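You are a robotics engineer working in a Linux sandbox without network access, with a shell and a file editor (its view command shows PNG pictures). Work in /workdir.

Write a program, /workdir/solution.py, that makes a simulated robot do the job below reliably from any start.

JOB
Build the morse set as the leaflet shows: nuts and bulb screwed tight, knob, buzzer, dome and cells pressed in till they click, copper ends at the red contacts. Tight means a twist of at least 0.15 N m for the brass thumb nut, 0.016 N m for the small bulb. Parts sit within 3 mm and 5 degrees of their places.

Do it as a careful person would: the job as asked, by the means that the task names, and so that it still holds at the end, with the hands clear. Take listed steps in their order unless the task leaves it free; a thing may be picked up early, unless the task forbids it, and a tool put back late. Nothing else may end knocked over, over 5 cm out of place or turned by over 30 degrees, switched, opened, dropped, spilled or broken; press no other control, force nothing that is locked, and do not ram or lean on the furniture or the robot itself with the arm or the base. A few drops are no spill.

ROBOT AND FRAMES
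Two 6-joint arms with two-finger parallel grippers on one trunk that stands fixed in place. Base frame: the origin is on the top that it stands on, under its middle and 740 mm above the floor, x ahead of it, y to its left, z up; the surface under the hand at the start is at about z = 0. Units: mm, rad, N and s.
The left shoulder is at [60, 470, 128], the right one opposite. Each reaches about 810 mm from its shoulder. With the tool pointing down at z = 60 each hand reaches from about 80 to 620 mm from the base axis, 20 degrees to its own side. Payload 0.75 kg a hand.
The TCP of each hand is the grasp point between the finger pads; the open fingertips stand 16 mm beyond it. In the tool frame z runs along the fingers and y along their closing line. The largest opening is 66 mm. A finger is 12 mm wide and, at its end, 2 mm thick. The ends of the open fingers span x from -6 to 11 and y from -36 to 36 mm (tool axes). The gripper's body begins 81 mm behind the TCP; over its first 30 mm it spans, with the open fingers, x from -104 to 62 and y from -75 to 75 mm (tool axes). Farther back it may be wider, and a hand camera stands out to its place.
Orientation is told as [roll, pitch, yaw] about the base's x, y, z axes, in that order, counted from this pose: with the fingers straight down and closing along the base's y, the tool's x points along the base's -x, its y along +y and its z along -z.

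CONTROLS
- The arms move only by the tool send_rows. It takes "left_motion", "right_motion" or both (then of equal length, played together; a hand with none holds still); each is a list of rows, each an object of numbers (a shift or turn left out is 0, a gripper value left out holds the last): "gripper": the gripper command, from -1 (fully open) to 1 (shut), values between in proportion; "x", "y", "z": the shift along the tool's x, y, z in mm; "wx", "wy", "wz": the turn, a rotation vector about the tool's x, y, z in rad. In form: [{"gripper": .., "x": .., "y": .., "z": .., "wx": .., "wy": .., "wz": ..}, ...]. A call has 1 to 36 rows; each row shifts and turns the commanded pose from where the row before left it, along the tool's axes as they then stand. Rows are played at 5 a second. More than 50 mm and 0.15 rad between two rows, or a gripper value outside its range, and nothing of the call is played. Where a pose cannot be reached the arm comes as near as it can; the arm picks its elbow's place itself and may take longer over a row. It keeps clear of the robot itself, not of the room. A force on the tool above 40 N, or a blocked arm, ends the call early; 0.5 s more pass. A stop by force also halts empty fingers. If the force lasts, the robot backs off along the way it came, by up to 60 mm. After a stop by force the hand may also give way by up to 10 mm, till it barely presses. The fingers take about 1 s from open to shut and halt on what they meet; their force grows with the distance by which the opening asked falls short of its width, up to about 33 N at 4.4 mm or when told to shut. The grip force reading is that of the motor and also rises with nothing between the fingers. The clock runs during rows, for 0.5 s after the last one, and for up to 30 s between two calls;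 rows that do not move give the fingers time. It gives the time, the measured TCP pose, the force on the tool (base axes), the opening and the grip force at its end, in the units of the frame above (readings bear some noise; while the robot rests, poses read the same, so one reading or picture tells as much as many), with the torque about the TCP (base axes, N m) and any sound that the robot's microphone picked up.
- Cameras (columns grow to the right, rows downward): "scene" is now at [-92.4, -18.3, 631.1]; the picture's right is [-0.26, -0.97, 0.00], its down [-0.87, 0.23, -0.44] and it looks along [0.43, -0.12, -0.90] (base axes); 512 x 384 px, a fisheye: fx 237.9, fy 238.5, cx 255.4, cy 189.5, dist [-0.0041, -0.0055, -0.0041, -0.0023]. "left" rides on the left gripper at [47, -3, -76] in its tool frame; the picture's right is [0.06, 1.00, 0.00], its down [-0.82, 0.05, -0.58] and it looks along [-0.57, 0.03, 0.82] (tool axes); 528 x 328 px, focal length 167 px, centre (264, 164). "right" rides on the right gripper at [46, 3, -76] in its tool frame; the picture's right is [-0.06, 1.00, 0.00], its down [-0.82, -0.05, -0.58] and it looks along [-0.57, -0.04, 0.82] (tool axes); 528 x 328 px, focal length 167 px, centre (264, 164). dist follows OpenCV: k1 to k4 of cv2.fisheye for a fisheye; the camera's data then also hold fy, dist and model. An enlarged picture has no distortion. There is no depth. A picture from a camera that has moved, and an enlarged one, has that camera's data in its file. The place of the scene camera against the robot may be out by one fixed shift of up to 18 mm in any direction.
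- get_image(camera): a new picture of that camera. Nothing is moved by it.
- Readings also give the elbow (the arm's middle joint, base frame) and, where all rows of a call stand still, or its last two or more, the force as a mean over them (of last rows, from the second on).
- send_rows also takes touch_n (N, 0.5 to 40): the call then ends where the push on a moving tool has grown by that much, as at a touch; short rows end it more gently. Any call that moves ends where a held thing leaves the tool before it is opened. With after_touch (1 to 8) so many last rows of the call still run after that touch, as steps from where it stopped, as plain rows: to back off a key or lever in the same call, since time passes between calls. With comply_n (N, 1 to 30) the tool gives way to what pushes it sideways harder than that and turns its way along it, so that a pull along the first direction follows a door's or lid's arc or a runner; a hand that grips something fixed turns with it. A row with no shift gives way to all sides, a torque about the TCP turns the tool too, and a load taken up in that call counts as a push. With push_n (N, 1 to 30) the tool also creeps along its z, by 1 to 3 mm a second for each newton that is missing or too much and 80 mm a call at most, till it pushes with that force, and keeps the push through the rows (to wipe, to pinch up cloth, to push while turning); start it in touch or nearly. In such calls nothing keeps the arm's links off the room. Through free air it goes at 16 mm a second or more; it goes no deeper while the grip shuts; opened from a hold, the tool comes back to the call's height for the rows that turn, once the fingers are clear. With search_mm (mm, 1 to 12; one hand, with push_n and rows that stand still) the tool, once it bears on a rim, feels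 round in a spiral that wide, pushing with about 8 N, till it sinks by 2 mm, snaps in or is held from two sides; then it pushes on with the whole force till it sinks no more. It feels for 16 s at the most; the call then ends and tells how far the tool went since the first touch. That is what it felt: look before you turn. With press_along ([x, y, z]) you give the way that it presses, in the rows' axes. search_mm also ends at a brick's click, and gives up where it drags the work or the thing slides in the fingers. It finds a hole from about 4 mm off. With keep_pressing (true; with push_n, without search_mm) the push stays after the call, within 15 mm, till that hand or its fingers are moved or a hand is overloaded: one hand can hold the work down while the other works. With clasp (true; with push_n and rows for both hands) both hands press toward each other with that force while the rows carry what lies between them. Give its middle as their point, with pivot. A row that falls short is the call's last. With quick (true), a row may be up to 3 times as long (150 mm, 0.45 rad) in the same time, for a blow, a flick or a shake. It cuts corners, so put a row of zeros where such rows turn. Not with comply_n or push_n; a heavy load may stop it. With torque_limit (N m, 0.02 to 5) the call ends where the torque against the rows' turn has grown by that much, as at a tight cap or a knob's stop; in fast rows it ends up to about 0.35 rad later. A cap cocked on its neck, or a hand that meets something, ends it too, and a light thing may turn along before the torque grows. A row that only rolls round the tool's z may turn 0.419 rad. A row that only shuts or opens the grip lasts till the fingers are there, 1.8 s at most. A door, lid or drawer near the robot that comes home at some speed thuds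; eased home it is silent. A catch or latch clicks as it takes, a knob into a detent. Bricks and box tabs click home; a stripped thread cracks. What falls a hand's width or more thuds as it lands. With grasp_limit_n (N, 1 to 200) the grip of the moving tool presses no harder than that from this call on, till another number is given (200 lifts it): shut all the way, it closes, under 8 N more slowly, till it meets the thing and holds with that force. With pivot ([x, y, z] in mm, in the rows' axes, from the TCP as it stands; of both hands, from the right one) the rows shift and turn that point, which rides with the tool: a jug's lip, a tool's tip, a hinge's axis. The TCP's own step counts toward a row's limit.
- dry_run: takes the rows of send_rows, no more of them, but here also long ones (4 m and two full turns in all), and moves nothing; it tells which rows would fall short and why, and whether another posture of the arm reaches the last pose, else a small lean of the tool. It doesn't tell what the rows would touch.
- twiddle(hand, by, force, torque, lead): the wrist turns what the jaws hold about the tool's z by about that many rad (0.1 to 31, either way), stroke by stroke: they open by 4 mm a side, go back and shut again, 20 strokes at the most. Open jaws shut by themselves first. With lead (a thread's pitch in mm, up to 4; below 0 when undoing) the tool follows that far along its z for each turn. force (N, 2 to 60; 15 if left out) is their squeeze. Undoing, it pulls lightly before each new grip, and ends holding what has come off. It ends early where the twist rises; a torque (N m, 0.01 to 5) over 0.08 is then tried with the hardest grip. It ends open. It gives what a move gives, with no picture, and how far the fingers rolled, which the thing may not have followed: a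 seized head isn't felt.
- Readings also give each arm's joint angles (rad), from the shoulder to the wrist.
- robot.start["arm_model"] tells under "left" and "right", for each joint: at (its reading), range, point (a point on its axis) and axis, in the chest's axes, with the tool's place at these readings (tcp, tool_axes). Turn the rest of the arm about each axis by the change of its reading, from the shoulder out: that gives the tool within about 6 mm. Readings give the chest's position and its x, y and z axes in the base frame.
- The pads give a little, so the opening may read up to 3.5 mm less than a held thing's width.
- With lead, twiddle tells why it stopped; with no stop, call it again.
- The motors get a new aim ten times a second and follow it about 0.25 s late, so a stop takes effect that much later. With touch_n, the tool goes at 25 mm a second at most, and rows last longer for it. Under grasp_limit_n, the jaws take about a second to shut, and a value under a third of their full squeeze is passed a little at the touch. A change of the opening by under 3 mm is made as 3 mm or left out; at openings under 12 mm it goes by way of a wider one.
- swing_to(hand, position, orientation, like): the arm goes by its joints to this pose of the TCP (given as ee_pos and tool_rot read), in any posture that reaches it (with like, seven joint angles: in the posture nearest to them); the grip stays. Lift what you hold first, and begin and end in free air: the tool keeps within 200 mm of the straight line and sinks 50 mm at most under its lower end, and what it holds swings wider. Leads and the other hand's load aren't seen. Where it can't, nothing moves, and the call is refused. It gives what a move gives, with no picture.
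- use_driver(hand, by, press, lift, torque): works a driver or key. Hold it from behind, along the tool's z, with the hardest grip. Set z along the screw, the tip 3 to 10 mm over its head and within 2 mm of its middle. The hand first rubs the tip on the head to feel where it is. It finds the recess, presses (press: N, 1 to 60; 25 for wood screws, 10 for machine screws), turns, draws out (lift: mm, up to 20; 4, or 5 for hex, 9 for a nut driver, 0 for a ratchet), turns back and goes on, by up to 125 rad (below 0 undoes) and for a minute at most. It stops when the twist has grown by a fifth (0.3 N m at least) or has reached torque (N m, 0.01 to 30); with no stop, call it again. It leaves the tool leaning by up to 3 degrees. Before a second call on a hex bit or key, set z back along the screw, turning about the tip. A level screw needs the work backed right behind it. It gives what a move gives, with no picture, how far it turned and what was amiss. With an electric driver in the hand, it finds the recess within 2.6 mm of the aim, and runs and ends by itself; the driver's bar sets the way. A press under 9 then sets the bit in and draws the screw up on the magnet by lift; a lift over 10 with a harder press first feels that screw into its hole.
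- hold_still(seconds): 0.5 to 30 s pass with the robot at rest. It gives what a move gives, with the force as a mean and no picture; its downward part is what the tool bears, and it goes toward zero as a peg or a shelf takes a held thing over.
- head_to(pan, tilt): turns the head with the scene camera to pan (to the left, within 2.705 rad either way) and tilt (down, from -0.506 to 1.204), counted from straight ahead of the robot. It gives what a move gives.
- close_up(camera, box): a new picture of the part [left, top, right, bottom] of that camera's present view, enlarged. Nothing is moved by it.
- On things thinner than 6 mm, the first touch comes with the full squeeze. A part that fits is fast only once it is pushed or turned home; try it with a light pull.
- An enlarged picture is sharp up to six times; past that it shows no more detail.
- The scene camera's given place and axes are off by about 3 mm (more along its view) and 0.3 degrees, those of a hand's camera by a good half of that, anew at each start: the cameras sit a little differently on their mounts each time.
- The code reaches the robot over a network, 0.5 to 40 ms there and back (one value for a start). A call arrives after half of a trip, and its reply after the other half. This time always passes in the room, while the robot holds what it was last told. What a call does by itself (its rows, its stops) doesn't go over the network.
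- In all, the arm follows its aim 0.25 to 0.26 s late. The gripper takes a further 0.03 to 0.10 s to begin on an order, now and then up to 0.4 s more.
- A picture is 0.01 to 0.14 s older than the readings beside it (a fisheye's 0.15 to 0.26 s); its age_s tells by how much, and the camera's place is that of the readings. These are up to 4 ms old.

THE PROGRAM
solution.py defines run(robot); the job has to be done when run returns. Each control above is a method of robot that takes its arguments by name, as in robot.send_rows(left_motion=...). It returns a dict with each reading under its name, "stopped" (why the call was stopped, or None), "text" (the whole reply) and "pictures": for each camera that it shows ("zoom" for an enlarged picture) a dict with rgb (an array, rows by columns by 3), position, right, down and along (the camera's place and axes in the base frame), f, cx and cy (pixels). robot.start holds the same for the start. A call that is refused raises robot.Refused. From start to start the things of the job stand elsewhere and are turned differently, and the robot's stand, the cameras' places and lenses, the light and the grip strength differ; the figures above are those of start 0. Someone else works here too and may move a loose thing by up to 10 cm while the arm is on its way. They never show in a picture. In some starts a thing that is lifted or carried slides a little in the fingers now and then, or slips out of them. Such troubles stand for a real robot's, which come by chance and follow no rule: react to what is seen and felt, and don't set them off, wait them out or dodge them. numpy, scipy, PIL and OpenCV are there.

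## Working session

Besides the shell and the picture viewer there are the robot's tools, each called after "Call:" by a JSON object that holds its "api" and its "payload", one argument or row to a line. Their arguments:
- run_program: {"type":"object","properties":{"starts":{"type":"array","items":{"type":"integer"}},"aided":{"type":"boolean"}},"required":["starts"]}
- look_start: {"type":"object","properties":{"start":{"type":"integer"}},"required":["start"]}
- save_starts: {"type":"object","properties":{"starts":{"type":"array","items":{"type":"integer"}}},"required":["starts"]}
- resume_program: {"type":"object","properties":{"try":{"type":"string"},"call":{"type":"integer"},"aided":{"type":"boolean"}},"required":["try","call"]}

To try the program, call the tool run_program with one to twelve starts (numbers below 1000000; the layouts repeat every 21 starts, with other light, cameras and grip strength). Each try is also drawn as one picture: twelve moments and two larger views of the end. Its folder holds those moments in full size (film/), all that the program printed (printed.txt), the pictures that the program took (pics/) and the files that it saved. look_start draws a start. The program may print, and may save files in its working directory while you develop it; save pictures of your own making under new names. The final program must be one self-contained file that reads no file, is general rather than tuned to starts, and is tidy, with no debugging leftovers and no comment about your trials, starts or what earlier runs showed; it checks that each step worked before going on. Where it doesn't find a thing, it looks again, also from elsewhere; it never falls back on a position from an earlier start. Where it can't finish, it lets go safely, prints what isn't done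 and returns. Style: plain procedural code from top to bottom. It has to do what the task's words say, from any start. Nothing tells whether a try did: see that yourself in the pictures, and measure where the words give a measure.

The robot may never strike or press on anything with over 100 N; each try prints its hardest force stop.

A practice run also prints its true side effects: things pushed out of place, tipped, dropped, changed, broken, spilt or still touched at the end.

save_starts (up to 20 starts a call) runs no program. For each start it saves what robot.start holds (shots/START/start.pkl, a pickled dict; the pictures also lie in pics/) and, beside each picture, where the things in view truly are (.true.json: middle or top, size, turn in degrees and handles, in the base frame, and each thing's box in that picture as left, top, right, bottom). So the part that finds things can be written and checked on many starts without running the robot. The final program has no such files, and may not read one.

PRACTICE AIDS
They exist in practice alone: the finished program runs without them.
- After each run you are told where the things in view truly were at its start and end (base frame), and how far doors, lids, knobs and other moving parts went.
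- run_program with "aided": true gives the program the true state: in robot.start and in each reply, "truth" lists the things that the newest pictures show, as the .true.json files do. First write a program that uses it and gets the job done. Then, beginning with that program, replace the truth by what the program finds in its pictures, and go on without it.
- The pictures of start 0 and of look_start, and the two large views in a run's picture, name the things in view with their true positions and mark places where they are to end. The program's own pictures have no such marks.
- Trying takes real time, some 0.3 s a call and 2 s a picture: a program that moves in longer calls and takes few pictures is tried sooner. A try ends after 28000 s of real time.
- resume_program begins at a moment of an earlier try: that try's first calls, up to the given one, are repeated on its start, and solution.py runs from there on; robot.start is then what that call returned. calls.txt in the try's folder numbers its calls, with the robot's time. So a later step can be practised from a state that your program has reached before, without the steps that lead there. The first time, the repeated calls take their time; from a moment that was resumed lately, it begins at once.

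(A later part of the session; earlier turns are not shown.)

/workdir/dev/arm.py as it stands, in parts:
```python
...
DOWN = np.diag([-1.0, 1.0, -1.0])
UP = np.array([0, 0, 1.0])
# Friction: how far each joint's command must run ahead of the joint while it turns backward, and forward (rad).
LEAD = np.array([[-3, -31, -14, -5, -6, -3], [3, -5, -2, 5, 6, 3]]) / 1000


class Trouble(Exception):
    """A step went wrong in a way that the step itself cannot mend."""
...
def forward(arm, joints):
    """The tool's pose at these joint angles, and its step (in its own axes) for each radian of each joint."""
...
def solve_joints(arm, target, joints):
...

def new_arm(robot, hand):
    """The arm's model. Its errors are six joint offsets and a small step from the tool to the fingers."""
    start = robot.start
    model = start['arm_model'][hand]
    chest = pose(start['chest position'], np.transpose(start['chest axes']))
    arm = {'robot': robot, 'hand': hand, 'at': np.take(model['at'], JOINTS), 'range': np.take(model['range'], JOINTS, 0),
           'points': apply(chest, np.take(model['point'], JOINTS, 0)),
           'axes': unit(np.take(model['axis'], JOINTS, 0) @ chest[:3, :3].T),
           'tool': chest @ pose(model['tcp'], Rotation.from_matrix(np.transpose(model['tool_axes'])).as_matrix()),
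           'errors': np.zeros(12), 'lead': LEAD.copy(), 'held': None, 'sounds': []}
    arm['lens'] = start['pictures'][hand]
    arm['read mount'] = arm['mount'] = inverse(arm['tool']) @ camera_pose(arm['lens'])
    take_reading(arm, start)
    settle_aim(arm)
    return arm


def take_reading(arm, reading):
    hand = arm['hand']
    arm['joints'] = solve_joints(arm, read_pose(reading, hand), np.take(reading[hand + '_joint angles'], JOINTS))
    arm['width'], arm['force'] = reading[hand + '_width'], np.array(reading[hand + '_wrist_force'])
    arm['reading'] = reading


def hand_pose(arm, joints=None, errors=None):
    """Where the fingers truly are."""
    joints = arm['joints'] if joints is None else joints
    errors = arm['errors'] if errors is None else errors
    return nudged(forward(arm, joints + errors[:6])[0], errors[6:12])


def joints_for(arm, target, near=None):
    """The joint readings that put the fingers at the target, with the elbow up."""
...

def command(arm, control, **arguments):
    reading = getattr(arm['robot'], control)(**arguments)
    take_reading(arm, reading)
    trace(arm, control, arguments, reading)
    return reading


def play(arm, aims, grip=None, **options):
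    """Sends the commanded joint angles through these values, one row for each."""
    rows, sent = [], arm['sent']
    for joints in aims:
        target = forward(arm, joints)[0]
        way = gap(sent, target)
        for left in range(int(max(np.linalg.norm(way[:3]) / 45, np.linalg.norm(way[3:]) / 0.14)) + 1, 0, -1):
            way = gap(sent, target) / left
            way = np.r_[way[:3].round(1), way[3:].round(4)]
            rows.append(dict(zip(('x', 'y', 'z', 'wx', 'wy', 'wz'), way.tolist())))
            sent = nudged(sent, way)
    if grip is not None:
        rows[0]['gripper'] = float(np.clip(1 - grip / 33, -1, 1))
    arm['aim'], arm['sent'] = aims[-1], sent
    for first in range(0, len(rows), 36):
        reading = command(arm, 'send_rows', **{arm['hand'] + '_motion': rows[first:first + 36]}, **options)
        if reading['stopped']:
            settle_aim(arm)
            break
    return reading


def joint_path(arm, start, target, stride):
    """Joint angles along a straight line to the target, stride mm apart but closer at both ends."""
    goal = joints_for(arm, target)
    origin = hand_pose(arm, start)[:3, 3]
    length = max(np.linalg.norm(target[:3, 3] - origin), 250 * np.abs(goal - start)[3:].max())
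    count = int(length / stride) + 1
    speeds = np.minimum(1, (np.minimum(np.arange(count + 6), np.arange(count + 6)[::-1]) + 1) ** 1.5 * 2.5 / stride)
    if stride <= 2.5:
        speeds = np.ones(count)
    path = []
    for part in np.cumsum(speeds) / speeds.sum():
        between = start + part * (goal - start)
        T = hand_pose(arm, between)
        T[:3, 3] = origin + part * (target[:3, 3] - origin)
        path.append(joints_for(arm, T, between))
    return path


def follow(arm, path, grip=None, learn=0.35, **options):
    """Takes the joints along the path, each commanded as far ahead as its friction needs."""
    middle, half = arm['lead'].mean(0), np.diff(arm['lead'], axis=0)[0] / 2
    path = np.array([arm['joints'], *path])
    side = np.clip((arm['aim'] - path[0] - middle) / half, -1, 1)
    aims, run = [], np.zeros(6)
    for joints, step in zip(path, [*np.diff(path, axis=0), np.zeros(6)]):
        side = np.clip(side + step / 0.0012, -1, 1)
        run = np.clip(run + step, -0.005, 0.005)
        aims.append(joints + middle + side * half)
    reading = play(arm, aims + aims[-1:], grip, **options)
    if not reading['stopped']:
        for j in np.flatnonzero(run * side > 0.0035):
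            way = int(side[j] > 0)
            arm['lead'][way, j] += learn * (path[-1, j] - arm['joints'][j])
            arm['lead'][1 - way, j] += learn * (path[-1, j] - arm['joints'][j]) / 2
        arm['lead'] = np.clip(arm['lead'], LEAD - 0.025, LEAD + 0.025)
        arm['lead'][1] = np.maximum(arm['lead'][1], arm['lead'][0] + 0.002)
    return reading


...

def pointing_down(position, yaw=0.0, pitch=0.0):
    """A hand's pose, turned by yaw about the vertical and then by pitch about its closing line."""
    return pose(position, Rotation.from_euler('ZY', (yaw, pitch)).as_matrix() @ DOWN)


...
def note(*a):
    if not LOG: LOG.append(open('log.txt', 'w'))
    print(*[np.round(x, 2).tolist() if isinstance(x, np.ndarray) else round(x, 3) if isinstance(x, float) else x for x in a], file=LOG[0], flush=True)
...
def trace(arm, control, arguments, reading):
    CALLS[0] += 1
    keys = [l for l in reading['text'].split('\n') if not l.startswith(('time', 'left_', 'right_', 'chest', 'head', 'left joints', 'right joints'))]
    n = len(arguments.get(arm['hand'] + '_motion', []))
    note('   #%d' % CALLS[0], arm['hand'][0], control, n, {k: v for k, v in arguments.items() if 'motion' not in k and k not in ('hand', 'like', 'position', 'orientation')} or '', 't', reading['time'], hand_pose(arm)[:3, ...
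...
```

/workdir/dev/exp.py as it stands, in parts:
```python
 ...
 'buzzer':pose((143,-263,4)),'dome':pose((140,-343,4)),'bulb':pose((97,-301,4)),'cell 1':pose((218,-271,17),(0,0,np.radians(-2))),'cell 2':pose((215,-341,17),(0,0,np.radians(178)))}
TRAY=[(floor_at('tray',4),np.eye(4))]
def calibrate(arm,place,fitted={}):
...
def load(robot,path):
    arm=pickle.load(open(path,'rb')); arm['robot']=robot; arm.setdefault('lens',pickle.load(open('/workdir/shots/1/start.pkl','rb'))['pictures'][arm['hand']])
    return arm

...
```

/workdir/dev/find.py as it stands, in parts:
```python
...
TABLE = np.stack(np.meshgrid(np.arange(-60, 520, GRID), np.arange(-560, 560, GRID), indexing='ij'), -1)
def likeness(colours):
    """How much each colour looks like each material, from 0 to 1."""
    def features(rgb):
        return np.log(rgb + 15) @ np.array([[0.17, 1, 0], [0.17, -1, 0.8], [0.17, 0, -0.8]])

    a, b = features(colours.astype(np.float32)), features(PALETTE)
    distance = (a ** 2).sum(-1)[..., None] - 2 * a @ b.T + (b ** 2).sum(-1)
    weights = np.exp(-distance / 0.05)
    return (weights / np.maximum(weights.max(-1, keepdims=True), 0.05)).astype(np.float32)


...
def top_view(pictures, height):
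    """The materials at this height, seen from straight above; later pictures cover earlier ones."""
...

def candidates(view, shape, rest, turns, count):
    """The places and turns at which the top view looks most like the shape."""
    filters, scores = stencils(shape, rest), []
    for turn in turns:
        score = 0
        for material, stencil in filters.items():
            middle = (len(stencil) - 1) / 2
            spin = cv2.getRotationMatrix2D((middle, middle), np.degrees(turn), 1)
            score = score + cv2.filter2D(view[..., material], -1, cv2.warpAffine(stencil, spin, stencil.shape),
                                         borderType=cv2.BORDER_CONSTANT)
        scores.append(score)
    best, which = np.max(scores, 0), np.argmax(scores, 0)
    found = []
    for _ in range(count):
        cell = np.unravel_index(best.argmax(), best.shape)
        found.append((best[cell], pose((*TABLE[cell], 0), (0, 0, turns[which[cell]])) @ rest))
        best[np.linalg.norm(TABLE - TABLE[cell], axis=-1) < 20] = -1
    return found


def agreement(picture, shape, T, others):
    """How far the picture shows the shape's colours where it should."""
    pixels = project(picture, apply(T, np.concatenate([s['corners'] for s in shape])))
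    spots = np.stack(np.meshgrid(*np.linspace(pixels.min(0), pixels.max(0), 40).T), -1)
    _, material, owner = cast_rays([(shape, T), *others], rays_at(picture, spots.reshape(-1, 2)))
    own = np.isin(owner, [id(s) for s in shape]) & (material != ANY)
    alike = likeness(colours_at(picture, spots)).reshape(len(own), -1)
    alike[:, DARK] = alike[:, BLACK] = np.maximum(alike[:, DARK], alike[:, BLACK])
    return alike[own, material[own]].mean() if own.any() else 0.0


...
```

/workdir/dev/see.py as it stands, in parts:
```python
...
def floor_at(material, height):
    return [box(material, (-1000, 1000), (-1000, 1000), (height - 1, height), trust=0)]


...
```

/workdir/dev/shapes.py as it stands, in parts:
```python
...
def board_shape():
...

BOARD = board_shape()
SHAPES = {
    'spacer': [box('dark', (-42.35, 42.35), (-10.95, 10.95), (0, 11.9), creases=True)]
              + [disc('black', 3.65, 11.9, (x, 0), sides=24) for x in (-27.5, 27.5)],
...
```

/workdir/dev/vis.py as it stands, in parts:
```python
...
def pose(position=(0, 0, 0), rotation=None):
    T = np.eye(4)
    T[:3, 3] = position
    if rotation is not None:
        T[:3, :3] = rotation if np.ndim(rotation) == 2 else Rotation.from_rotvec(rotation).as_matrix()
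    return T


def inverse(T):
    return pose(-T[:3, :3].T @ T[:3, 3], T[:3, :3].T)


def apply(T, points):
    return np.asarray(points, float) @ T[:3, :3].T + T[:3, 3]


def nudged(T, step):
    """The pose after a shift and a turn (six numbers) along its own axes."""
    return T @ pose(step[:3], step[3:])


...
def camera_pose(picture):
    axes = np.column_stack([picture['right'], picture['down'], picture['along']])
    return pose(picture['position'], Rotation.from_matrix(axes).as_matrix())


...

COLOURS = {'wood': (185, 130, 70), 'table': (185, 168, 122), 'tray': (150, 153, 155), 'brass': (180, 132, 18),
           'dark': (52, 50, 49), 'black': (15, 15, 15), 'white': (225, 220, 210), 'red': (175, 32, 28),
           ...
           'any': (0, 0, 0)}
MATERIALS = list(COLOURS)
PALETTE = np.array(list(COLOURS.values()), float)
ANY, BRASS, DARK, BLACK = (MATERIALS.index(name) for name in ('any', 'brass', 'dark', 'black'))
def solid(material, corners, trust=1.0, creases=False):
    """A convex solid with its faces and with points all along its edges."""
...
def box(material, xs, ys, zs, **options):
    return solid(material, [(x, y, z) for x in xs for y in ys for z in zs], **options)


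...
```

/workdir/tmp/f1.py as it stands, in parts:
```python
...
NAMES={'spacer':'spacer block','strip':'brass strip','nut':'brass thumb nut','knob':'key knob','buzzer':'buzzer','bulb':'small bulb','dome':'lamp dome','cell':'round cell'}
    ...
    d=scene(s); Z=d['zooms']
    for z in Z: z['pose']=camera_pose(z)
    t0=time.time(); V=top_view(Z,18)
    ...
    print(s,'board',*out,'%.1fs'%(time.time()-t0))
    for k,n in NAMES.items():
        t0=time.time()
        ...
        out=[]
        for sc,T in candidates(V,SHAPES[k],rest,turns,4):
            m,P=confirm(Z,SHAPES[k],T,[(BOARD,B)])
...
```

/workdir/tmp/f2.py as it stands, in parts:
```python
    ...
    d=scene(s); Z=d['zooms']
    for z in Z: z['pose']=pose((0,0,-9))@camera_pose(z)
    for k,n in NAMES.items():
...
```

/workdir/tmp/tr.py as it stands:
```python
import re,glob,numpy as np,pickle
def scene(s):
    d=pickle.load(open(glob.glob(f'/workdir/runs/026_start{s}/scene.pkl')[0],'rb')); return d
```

```bash
cd /workdir; python - <<'EOF'
s=open('/workdir/dev/vis.py').read()
a=s.index("COLOURS = {"); b=s.index("MATERIALS = list")
s=s[:a]+"""COLOURS = {'wood': (178, 127, 72), 'table': (168, 148, 108), 'grey': (152, 154, 153), 'brass': (180, 136, 36),
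           'dark': (55, 54, 52), 'black': (15, 15, 15), 'white': (220, 214, 202), 'red': (168, 35, 31),
           'green': (55, 95, 52), 'blue': (44, 70, 126), 'copper': (160, 94, 54), 'any': (0, 0, 0)}
"""+s[b:]
open('/workdir/dev/vis.py','w').write(s)
s=open('/workdir/dev/shapes.py').read()
s=s.replace("'steel'","'grey'")
s=s.replace("BOARD = board_shape()","""BOARD = board_shape()
LEAFLET = [solid('any', [(x, y, z) for x, z in ((0, 0), (134, 265), (193, 0)) for y in (-210, 210)], trust=0)]
LEAFLET_FOOT = [box('grey', (0, 24), (-210, 210), (0, 1)), box('table', (-14, 0), (-210, 210), (0, 1))]""")
open('/workdir/dev/shapes.py','w').write(s)
s=open('/workdir/dev/exp.py').read().replace("floor_at('tray'","floor_at('grey'"); open('/workdir/dev/exp.py','w').write(s)
s=open('/workdir/dev/find.py').read()
s=s.replace("np.log(rgb + 15) @ np.array([[0.17, 1, 0], [0.17, -1, 0.8], [0.17, 0, -0.8]])","np.log(rgb + 20) @ np.array([[0.15, 1, 0], [0.15, -1, 0.8], [0.15, 0, -0.8]])")
s=s.replace("    weights = np.exp(-distance / 0.05)\n","    weights = np.exp(-distance / 0.04)\n    weights[..., [DARK, BLACK]] = weights[..., [DARK, BLACK]].max(-1, keepdims=True)\n")
s=s.replace("    alike[:, DARK] = alike[:, BLACK] = np.maximum(alike[:, DARK], alike[:, BLACK])\n","")
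s=s.replace("def candidates(view, shape, rest, turns, count):","def candidates(view, shape, rest, turns, count, allowed=True):")
s=s.replace("best, which = np.max(scores, 0), np.argmax(scores, 0)","best, which = np.max(scores, 0) * allowed, np.argmax(scores, 0)")
open('/workdir/dev/find.py','w').write(s)
s=open('/workdir/tmp/f1.py').read()
s=s.replace("    for k,n in NAMES","""    sc,L=candidates(top_view(Z,0),LEAFLET_FOOT,np.eye(4),np.radians(np.arange(-40,41,2)),1)[0]
    tl=[x for x in d['truth'] if 'leaflet' in x['name']]
    print('   leaflet %.2f'%sc,apply(L,(96,0,0)),np.degrees(np.arctan2(L[1,0],L[0,0])).round(),[(x['centre'],x['yaw']+90) for x in tl])
    flat=np.concatenate([TABLE,TABLE[...,:1]*0],-1); q=apply(inverse(L),flat)
    allowed=~((q[...,0]>-5)&(np.abs(q[...,1])<260))
    for c,r in (((60,470),115),((60,-470),115),((0,0),50)): allowed&=np.linalg.norm(TABLE-c,axis=-1)>r
    for k,n in NAMES""").replace("rest,turns,4)","rest,turns,4,allowed)").replace("z['pose']=camera_pose(z)","z['pose']=pose((0,0,-9))@camera_pose(z)")
open('/workdir/tmp/f1.py','w').write(s)
EOF
python tmp/f1.py 0 3 5 6 8
```

```text
0 board 0.39/0.88 [-1. -3.  1.] 0.1 0.26/0.08 2.3s
   leaflet 0.60 [442. -21.   0.] 4.0 []
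   spacer 0.81/0.96 [1. 1.] 0 | 0.66/0.08 x | 0.59/0.43 [12.  0.] -0 | 0.55/0.43 [-19.   0.] -0 0.6s
   strip 0.94/0.82 [2. 1.] -0 | 0.85/0.65 [19.  1.] 180 | 0.82/0.64 [-10.   1.] -0 | 0.74/0.51 x 1.7s
   nut 0.75/0.62 [-0.  0.] 1 | 0.72/0.61 [0. 1.] 0 | 0.65/0.21 x | 0.53/0.14 x 0.2s
   knob 0.83/0.86 [0. 1.] -1 | 0.80/0.39 x | 0.79/0.34 x | 0.67/0.36 x 0.2s
   buzzer 0.51/0.87 [ 1. -1.] 0 | 0.43/0.32 x | 0.39/0.15 x | 0.39/0.18 x 0.2s
   bulb 0.77/0.44 x | 0.77/0.35 x | 0.72/0.45 x | 0.71/0.13 x 0.2s
   dome 0.76/0.78 [ 1. -1.] -1 | 0.51/0.78 [ 0. -1.] -1 | 0.16/0.07 x | 0.13/0.05 x 0.2s
   cell 0.80/0.73 [-1.  0.] 180 | 0.78/0.69 [0. 0.] -0 | 0.46/0.29 [14.  0.] -4 | 0.44/0.27 [-15.  -0.] -175 0.6s
3 board 0.52/0.87 [-5. -2. -1.] 0.5 0.31/0.12 2.3s
   leaflet 0.60 [ 445. -123.    0.] 10.0 [([448.0, -119.0, 133.0], 10.0)]
   spacer 0.83/0.95 [-1. -1.] 1 | 0.67/0.11 x | 0.57/0.46 [10. -1.] 1 | 0.56/0.42 [-20.  -1.] 1 0.6s
   strip 0.89/0.80 [-1. -1.] 1 | 0.80/0.66 [17. -0.] -179 | 0.79/0.62 [-13.  -1.] 1 | 0.70/0.51 x 1.7s
   nut 0.75/0.60 [-1. -1.] -0 | 0.73/0.57 [-1. -1.] 1 | 0.67/0.20 x | 0.55/0.21 x 0.2s
   knob 0.85/0.83 [-1. -1.] -1 | 0.81/0.36 x | 0.81/0.29 x | 0.66/0.37 x 0.2s
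   buzzer 0.54/0.89 [ 1. -1.] -0 | 0.44/0.29 x | 0.41/0.17 x | 0.40/0.16 x 0.2s
   bulb 0.73/0.42 x | 0.72/0.22 x | 0.69/0.89 [  4. -10.] -2 | 0.68/0.06 x 0.1s
   dome 0.76/0.78 [ 1. -1.] 3 | 0.45/0.20 [-5.  9.] 1 | 0.16/0.16 [ 11. -16.] 0 | 0.14/0.07 x 0.2s
   cell 0.80/0.82 [-0. -0.] 175 | 0.80/0.80 [-1. -0.] -6 | 0.46/0.27 [-16.   1.] -178 | 0.44/0.30 [14. -1.] -6 0.6s
5 board 0.56/0.87 [-3.  4. -3.] -0.4 0.32/0.14 2.2s
   leaflet 0.61 [ 418. -125.    0.] 2.0 [([422.0, -126.0, 133.0], 3.0)]
   spacer 0.79/0.94 [-1. -1.] 3 | 0.72/0.24 x | 0.69/0.23 x | 0.62/0.05 x 0.6s
   strip 0.89/0.80 [ 0. -0.] 3 | 0.81/0.64 [18.  1.] -177 | 0.79/0.58 [-13.  -1.] 3 | 0.70/0.52 x 1.7s
   nut 0.74/0.00 x | 0.73/0.54 [-1. -0.] -0 | 0.72/0.57 [-1. -1.] 0 | 0.69/0.23 x 0.2s
   knob 0.81/0.19 x | 0.80/0.83 [ 0. -0.] -1 | 0.79/0.39 x | 0.78/0.40 x 0.2s
   buzzer 0.45/0.10 x | 0.40/0.18 x | 0.39/0.29 x | 0.37/0.19 x 0.2s
   bulb 0.74/0.23 x | 0.71/0.26 x | 0.68/0.77 [ 1. -6.] -2 | 0.64/0.14 x 0.2s
   dome 0.75/0.72 [-1.  1.] -3 | 0.39/0.16 [-6. 11.] 1 | 0.16/0.16 [  9. -13.] -0 | 0.11/0.04 x 0.2s
   cell 0.81/0.74 [-2.  2.] 177 | 0.79/0.69 [-2.  2.] -3 | 0.45/0.30 [-17.   3.] -179 | 0.44/0.30 [13.  2.] -3 0.6s
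6 board 0.40/0.86 [3. 4. 3.] 0.1 0.28/0.09 2.2s
   leaflet 0.63 [455.   7.   0.] -8.0 []
   spacer 0.77/0.96 [0. 1.] -1 | 0.60/0.12 x | 0.57/0.08 x | 0.54/0.47 [12.  1.] -1 0.6s
   strip 0.88/0.82 [0. 2.] -1 | 0.79/0.64 [19.  2.] 179 | 0.78/0.60 [-15.   2.] -1 | 0.70/0.51 x 1.7s
   nut 0.75/0.57 [-1.  1.] 1 | 0.72/0.53 [-1.  1.] 1 | 0.68/0.00 x | 0.66/0.18 x 0.2s
   knob 0.79/0.34 x | 0.79/0.33 x | 0.79/0.91 [-1.  2.] -0 | 0.78/0.21 x 0.2s
   buzzer 0.49/0.84 [ 1. -1.] 1 | 0.43/0.08 x | 0.39/0.14 x | 0.37/0.32 x 0.2s
   bulb 0.75/0.40 x | 0.72/0.23 x | 0.70/0.82 [ 3. 17.] 0 | 0.67/0.16 x 0.2s
   dome 0.75/0.78 [ 1. -2.] 1 | 0.47/0.78 [ 1. -2.] -1 | 0.14/0.07 x | 0.14/0.06 x 0.2s
   cell 0.81/0.80 [ 1. -1.] 174 | 0.79/0.76 [ 1. -1.] -6 | 0.46/0.25 [-15.   1.] 178 | 0.45/0.28 [15. -2.] -8 0.5s
8 board 0.58/0.87 [-1.  6. -2.] -0.2 0.35/0.08 2.2s
   leaflet 0.60 [ 435. -122.    0.] -6.0 [([437.0, -130.0, 133.0], -5.0)]
   spacer 0.82/0.97 [-2. -0.] 0 | 0.69/0.32 x | 0.67/0.28 x | 0.62/0.02 x 0.5s
   strip 0.92/0.80 [-2. -1.] 0 | 0.84/0.67 [16. -1.] -180 | 0.82/0.60 [-15.  -1.] 0 | 0.73/0.52 x 1.7s
   nut 0.75/0.61 [-2. -1.] -1 | 0.74/0.57 [-3. -1.] 1 | 0.69/0.21 x | 0.58/0.16 x 0.2s
   knob 0.83/0.84 [-2. -1.] -1 | 0.81/0.38 x | 0.80/0.21 x | 0.80/0.32 x 0.2s
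   buzzer 0.49/0.83 [0. 1.] 0 | 0.45/0.09 x | 0.42/0.28 x | 0.40/0.19 x 0.2s
   bulb 0.75/0.27 x | 0.70/0.31 x | 0.70/0.81 [2. 4.] -2 | 0.64/0.22 x 0.1s
   dome 0.74/0.70 [0. 1.] 2 | 0.37/0.18 [-7.  8.] -1 | 0.14/0.09 [ 13. -15.] 0 | 0.10/0.05 x 0.2s
   cell 0.81/0.74 [-1.  2.] 180 | 0.77/0.73 [-1.  2.] -0 | 0.47/0.31 [13.  2.] -0 | 0.46/0.23 [-17.   2.] -176 0.5s
```

```bash
cd /workdir
python - <<'EOF'
s=open('/workdir/dev/arm.py').read()
s=s.replace('''LEAD = np.array([[-3, -31, -14, -5, -6, -3], [3, -5, -2, 5, 6, 3]]) / 1000
''','''LEAD = np.array([[-3, -31, -14, -5, -6, -3], [3, -5, -2, 5, 6, 3]]) / 1000
STIFFNESS = np.array([300, 300, 280, 30, 30, 8.2])  # N m for each radian that a command runs ahead
''')
s=s.replace("def new_arm(robot, hand):","def new_arm(robot, hand, scene=None):")
s=s.replace("arm = {'robot': robot, 'hand': hand, 'at'","arm = {'robot': robot, 'hand': hand, 'scene': scene, 'at'")
s=s.replace("'held': None, 'sounds': []}","'held': None, 'clicked': False, 'doubt': None}")
a=s.index("def command("); b=s.index("def joint_path(")
s=s[:a]+'''def command(arm, control, **arguments):
    reading = getattr(arm['robot'], control)(**arguments)
    take_reading(arm, reading)
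    arm['clicked'] |= any(word in str(reading.get('heard')) for word in ('snap', 'click'))
    trace(arm, control, arguments, reading)
    return reading


def settle_aim(arm):
    """Makes the commanded pose known, and such that the arm rests without pushing."""
    aim = arm['joints'] + arm['lead'].mean(0)
    T = forward(arm, aim)[0]
    position, turn = T[:3, 3].round(1), Rotation.from_matrix(T[:3, :3] @ DOWN).as_euler('xyz').round(3)
    try:
        command(arm, 'swing_to', hand=arm['hand'], position=position.tolist(), orientation=turn.tolist(),
                like=np.insert(aim, 2, 0).tolist())
        arm['aim'], arm['sent'] = aim, pose(position, Rotation.from_euler('xyz', turn).as_matrix() @ DOWN)
    except arm['robot'].Refused:
        arm['aim'], arm['sent'] = arm['joints'], forward(arm, arm['joints'])[0]


def as_row(step):
    return dict(zip(('x', 'y', 'z', 'wx', 'wy', 'wz'), np.asarray(step).tolist()))


def jaws(opening):
    return {'gripper': float(np.clip(1 - opening / 33, -1, 1))}


def send(arm, rows, **options):
    """Plays the rows. Only a stop on torque is expected; it makes the answer False."""
    for first in range(0, len(rows), 36):
        reading = command(arm, 'send_rows', **{arm['hand'] + '_motion': rows[first:first + 36]}, **options)
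        if reading['stopped'] or 'out of reach' in reading['text']:
            settle_aim(arm)
            if 'torque' in str(reading['stopped']) and 'torque_limit' in options:
                return False
            raise Trouble(reading['stopped'] or 'the arm could not get there')
    return True


def play(arm, aims, opening=None):
    """Sends the commanded joint angles through these values, one row for each."""
    rows, sent = [], arm['sent']
    for joints in aims:
        target = forward(arm, joints)[0]
        way = gap(sent, target)
        for left in range(int(max(np.linalg.norm(way[:3]) / 45, np.linalg.norm(way[3:]) / 0.14)) + 1, 0, -1):
            way = gap(sent, target) / left
            way = np.r_[way[:3].round(1), way[3:].round(4)]
            rows.append(as_row(way))
            sent = nudged(sent, way)
    if opening is not None:
        rows[0].update(jaws(opening))
    arm['aim'], arm['sent'] = aims[-1], sent
    send(arm, rows)


'''+s[b:]
a=s.index("def follow("); b=s.index("def pointing_down(")
s=s[:a]+'''def follow(arm, path, opening=None, learn=0.35):
    """Takes the joints along the path, each commanded as far ahead as its friction needs; learns how far that is."""
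    middle, half = arm['lead'].mean(0), np.diff(arm['lead'], axis=0)[0] / 2
    path = np.array([arm['joints'], *path])
    side = np.clip((arm['aim'] - path[0] - middle) / half, -1, 1)
    aims, run = [], np.zeros(6)
    for joints, step in zip(path, [*np.diff(path, axis=0), np.zeros(6)]):
        side = np.clip(side + step / 0.0012, -1, 1)
        run = np.clip(run + step, -0.005, 0.005)
        aims.append(joints + middle + side * half)
    play(arm, aims + aims[-1:], opening)
    for j in np.flatnonzero(run * side > 0.003):
        way = int(side[j] > 0)
        arm['lead'][way, j] += learn * (path[-1, j] - arm['joints'][j])
        arm['lead'][1 - way, j] += learn * (path[-1, j] - arm['joints'][j]) / 2
    arm['lead'] = np.clip(arm['lead'], LEAD - 0.02, LEAD + 0.02)
    arm['lead'][1] = np.maximum(arm['lead'][1], arm['lead'][0] + 0.002)


def path_through(arm, start, legs):
    """Joint angles along straight legs, each a pose of the fingers and the length of a row."""
    path = [start]
    for target, stride in legs:
        path += joint_path(arm, path[-1], target, stride)
    return path[1:]


def move(arm, *legs, **options):
    follow(arm, path_through(arm, arm['joints'], legs), **options)


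def home_in(arm, target, across, upright=1.5, tries=4):
    """Corrects the fingers' place until it is so near the target (mm); tells whether that was reached."""
    for left in range(tries, -1, -1):
        error = hand_pose(arm)[:3, 3] - target[:3, 3]
        note('  error', error)
        near = np.hypot(*error[:2]) < across and abs(error[2]) < upright
        if near or not left:
            return near
        move(arm, (target, 2))


def press(arm, target, force):
    """Presses straight down at the target with about this force, without tilting the hand."""
    joints = joints_for(arm, target, arm['joints'])
    T, J = forward(arm, joints)
    torques = J[:3].T @ (T[:3, :3].T @ UP) * -force / 1000
    side = np.clip(3 * torques / np.abs(torques).max(), -1, 1)
    aim = joints + arm['lead'].mean(0) + side * np.diff(arm['lead'], axis=0)[0] / 2 + torques / STIFFNESS
    play(arm, [arm['aim'] + (aim - arm['aim']) * part for part in (0.25, 0.5, 0.75, 1, 1)])


def relax(arm):
    play(arm, [arm['joints'] + arm['lead'].mean(0)] * 2)


def set_fingers(arm, opening, **options):
    send(arm, [jaws(opening), {'x': 0}, {'x': 0}], **options)


def roll(arm, angle, rate, opening=None, **options):
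    """Sets the fingers, then rolls the hand clockwise about its own axis; False if it stopped on torque."""
    count = int(abs(angle) / rate) + 1
    step = round(angle / count, 4)
    arm['sent'] = nudged(arm['sent'], np.r_[np.zeros(5), step * count])
    arm['aim'] = solve_joints(arm, arm['sent'], arm['aim'])
    return send(arm, [jaws(opening)] * (opening is not None) + [{'wz': step}] * count, **options)


def twist(arm):
    """The clockwise torque of the last joint's motor (N m), its friction included."""
    return STIFFNESS[5] * (arm['aim'] - arm['joints'])[5] * forward(arm, arm['joints'])[1][5, 5]


'''+s[b:]
s=s.replace('''def joint_path(arm, start, target, stride):
    """Joint angles along a straight line to the target, stride mm apart but closer at both ends."""
    goal = joints_for(arm, target)''','''def joint_path(arm, start, target, stride):
    """Joint angles along a straight line to the target, stride mm apart but closer at both ends."""
    goal = joints_for(arm, target)
    if not within_reach(arm, target, goal):
        raise Trouble('that is out of reach')''')
s=s.replace('''def command(arm, control''','''def within_reach(arm, target, joints, margin=0.0):
    """Whether these joint angles are allowed and do put the fingers at the target."""
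    return (np.abs(gap(hand_pose(arm, joints), target)).max() < 0.05 and joints[2] > 0.1 + 4 * margin
            and (joints > arm['range'][:, 0] + margin).all() and (joints < arm['range'][:, 1] - margin).all())


def command(arm, control''')
open('/workdir/dev/arm.py','w').write(s)
EOF
python - <<'EOF'
import sys,pickle; sys.path.insert(0,'/workdir/dev')
from arm import *
a=pickle.load(open('/workdir/runs/020_start1/cal.pkl','rb')); print(a['range']); print(a['points'].round(1))
for d in (450,500,540,560,580,590,600):
  for z in (50,110):
    T=pointing_down((60+d*.3,-470+d*.954,z)); q=joints_for(a,T); print(d,z,q.round(2),np.abs(gap(hand_pose(a,q),T)).max().round(2),end=' | ')
  print()
EOF
```

```text
[[-3.05433  3.05433]
 [-1.81514  1.22173]
 [ 0.03491  3.10669]
 [-3.05433  3.05433]
 [-1.8326   2.19911]
 [-3.05433  3.05433]]
[[  60.  -469.9   80. ]
 [  60.  -469.9  128. ]
 [  84.9 -465.   432.8]
 [ 277.5 -426.8  470.9]
 [ 373.8 -407.7  489.9]
 [ 372.2 -408.3  385.2]]
450 50 [ 1.27  0.43  1.58 -0.03  1.14  1.26] 0.0 | 450 110 [ 1.27  0.36  1.47 -0.03  1.31  1.26] 0.0 | 
500 50 [ 1.27  0.59  1.3  -0.03  1.26  1.26] 0.0 | 500 110 [ 1.27  0.53  1.19 -0.03  1.42  1.26] 0.0 | 
540 50 [ 1.27  0.74  1.03 -0.03  1.38  1.26] 0.0 | 540 110 [ 1.27  0.71  0.88 -0.03  1.55  1.26] 0.0 | 
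560 50 [ 1.27  0.83  0.85 -0.03  1.46  1.26] 0.0 | 560 110 [ 1.27  0.83  0.67 -0.03  1.65  1.26] 0.0 | 
580 50 [ 1.27  0.96  0.61 -0.03  1.58  1.26] 0.0 | 580 110 [ 1.27  1.12  0.09 -0.03  1.93  1.26] 2.68 | 
590 50 [ 1.27  1.07  0.4  -0.03  1.68  1.26] 0.0 | 590 110 [ 1.27  1.07  0.2  -0.03  1.88  1.26] 10.72 | 
600 50 [ 1.27  1.17  0.2  -0.03  1.78  1.26] 6.2 | 600 110 [ 1.27  1.08  0.2  -0.03  1.87  1.26] 19.46 | 
```

```bash
cd /workdir; ls -la . dev tmp; wc -l dev/*.py
```

```text
.:
total 44
drwxr-xr-x  8 agent agent 4096 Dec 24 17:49 .
drwxr-xr-x 22 root  root  4096 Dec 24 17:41 ..
drwxr-xr-x  3 agent agent 4096 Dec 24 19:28 dev
drwxr-xr-x  2 agent agent 4096 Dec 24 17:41 pics
drwxr-xr-x 34 agent agent 4096 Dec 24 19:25 runs
drwxr-xr-x 22 agent agent 4096 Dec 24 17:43 shots
-rw-r--r--  1 agent agent  712 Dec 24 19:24 solution.py
drwxr-xr-x  3 agent agent 4096 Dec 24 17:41 start0
drwxr-xr-x  2 agent agent 4096 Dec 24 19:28 tmp

dev:
total 144
drwxr-xr-x 3 agent agent  4096 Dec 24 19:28 .
drwxr-xr-x 8 agent agent  4096 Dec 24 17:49 ..
drwxr-xr-x 2 agent agent  4096 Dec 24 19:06 __pycache__
-rw-r--r-- 1 agent agent 11771 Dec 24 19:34 arm.py
-rw-r--r-- 1 agent agent  3108 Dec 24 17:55 ba.py
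-rw-r--r-- 1 agent agent  2700 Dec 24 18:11 ba2.py
-rw-r--r-- 1 agent agent  2226 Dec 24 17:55 boardp.py
-rw-r--r-- 1 agent agent   955 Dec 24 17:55 dbg.py
-rw-r--r-- 1 agent agent  5693 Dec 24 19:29 exp.py
-rw-r--r-- 1 agent agent  4767 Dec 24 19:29 find.py
-rw-r--r-- 1 agent agent  1656 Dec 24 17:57 kin.py
-rw-r--r-- 1 agent agent   745 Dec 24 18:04 plot.py
-rw-r--r-- 1 agent agent  6972 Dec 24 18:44 see.py
-rw-r--r-- 1 agent agent  4874 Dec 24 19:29 shapes.py
-rw-r--r-- 1 agent agent   930 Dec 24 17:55 t1.py
-rw-r--r-- 1 agent agent  2129 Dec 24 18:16 t10.py
-rw-r--r-- 1 agent agent  3908 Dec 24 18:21 t11.py
-rw-r--r-- 1 agent agent   581 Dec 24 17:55 t2.py
-rw-r--r-- 1 agent agent  1379 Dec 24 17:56 t3.py
-rw-r--r-- 1 agent agent  1596 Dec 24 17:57 t4.py
-rw-r--r-- 1 agent agent   983 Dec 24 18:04 t5.py
-rw-r--r-- 1 agent agent   851 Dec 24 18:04 t6.py
-rw-r--r-- 1 agent agent   595 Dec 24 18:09 t7.py
-rw-r--r-- 1 agent agent  1519 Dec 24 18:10 t8.py
-rw-r--r-- 1 agent agent  1354 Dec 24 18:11 t9.py
-rw-r--r-- 1 agent agent 13072 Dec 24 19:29 vis.py
-rw-r--r-- 1 agent agent  2194 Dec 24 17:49 x0.py

tmp:
total 3504
drwxr-xr-x 2 agent agent    4096 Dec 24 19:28 .
drwxr-xr-x 8 agent agent    4096 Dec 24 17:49 ..
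-rw-r--r-- 1 agent agent 1290479 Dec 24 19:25 a.png
-rw-r--r-- 1 agent agent 2226807 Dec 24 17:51 b.png
-rw-r--r-- 1 agent agent    5282 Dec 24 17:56 ba.pkl
-rw-r--r-- 1 agent agent    5257 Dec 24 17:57 ba2.pkl
-rw-r--r-- 1 agent agent    2685 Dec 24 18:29 cal1.pkl
-rw-r--r-- 1 agent agent     437 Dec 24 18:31 e1.py
-rw-r--r-- 1 agent agent    2346 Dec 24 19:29 f1.py
-rw-r--r-- 1 agent agent    1363 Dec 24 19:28 f2.py
-rw-r--r-- 1 agent agent     600 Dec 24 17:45 mont.py
-rw-r--r-- 1 agent agent    1008 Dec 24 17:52 ortho.py
-rw-r--r-- 1 agent agent    2876 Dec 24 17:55 poses.pkl
-rw-r--r-- 1 agent agent     243 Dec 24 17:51 show.py
-rw-r--r-- 1 agent agent     349 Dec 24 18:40 sn.py
-rw-r--r-- 1 agent agent     142 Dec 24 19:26 tr.py
  266 dev/arm.py
   54 dev/ba.py
   46 dev/ba2.py
   27 dev/boardp.py
   20 dev/dbg.py
   93 dev/exp.py
   90 dev/find.py
   40 dev/kin.py
   12 dev/plot.py
  145 dev/see.py
   74 dev/shapes.py
   20 dev/t1.py
   36 dev/t10.py
   49 dev/t11.py
   11 dev/t2.py
   25 dev/t3.py
   28 dev/t4.py
   16 dev/t5.py
   15 dev/t6.py
    8 dev/t7.py
   30 dev/t8.py
   22 dev/t9.py
  263 dev/vis.py
   41 dev/x0.py
 1431 total
```

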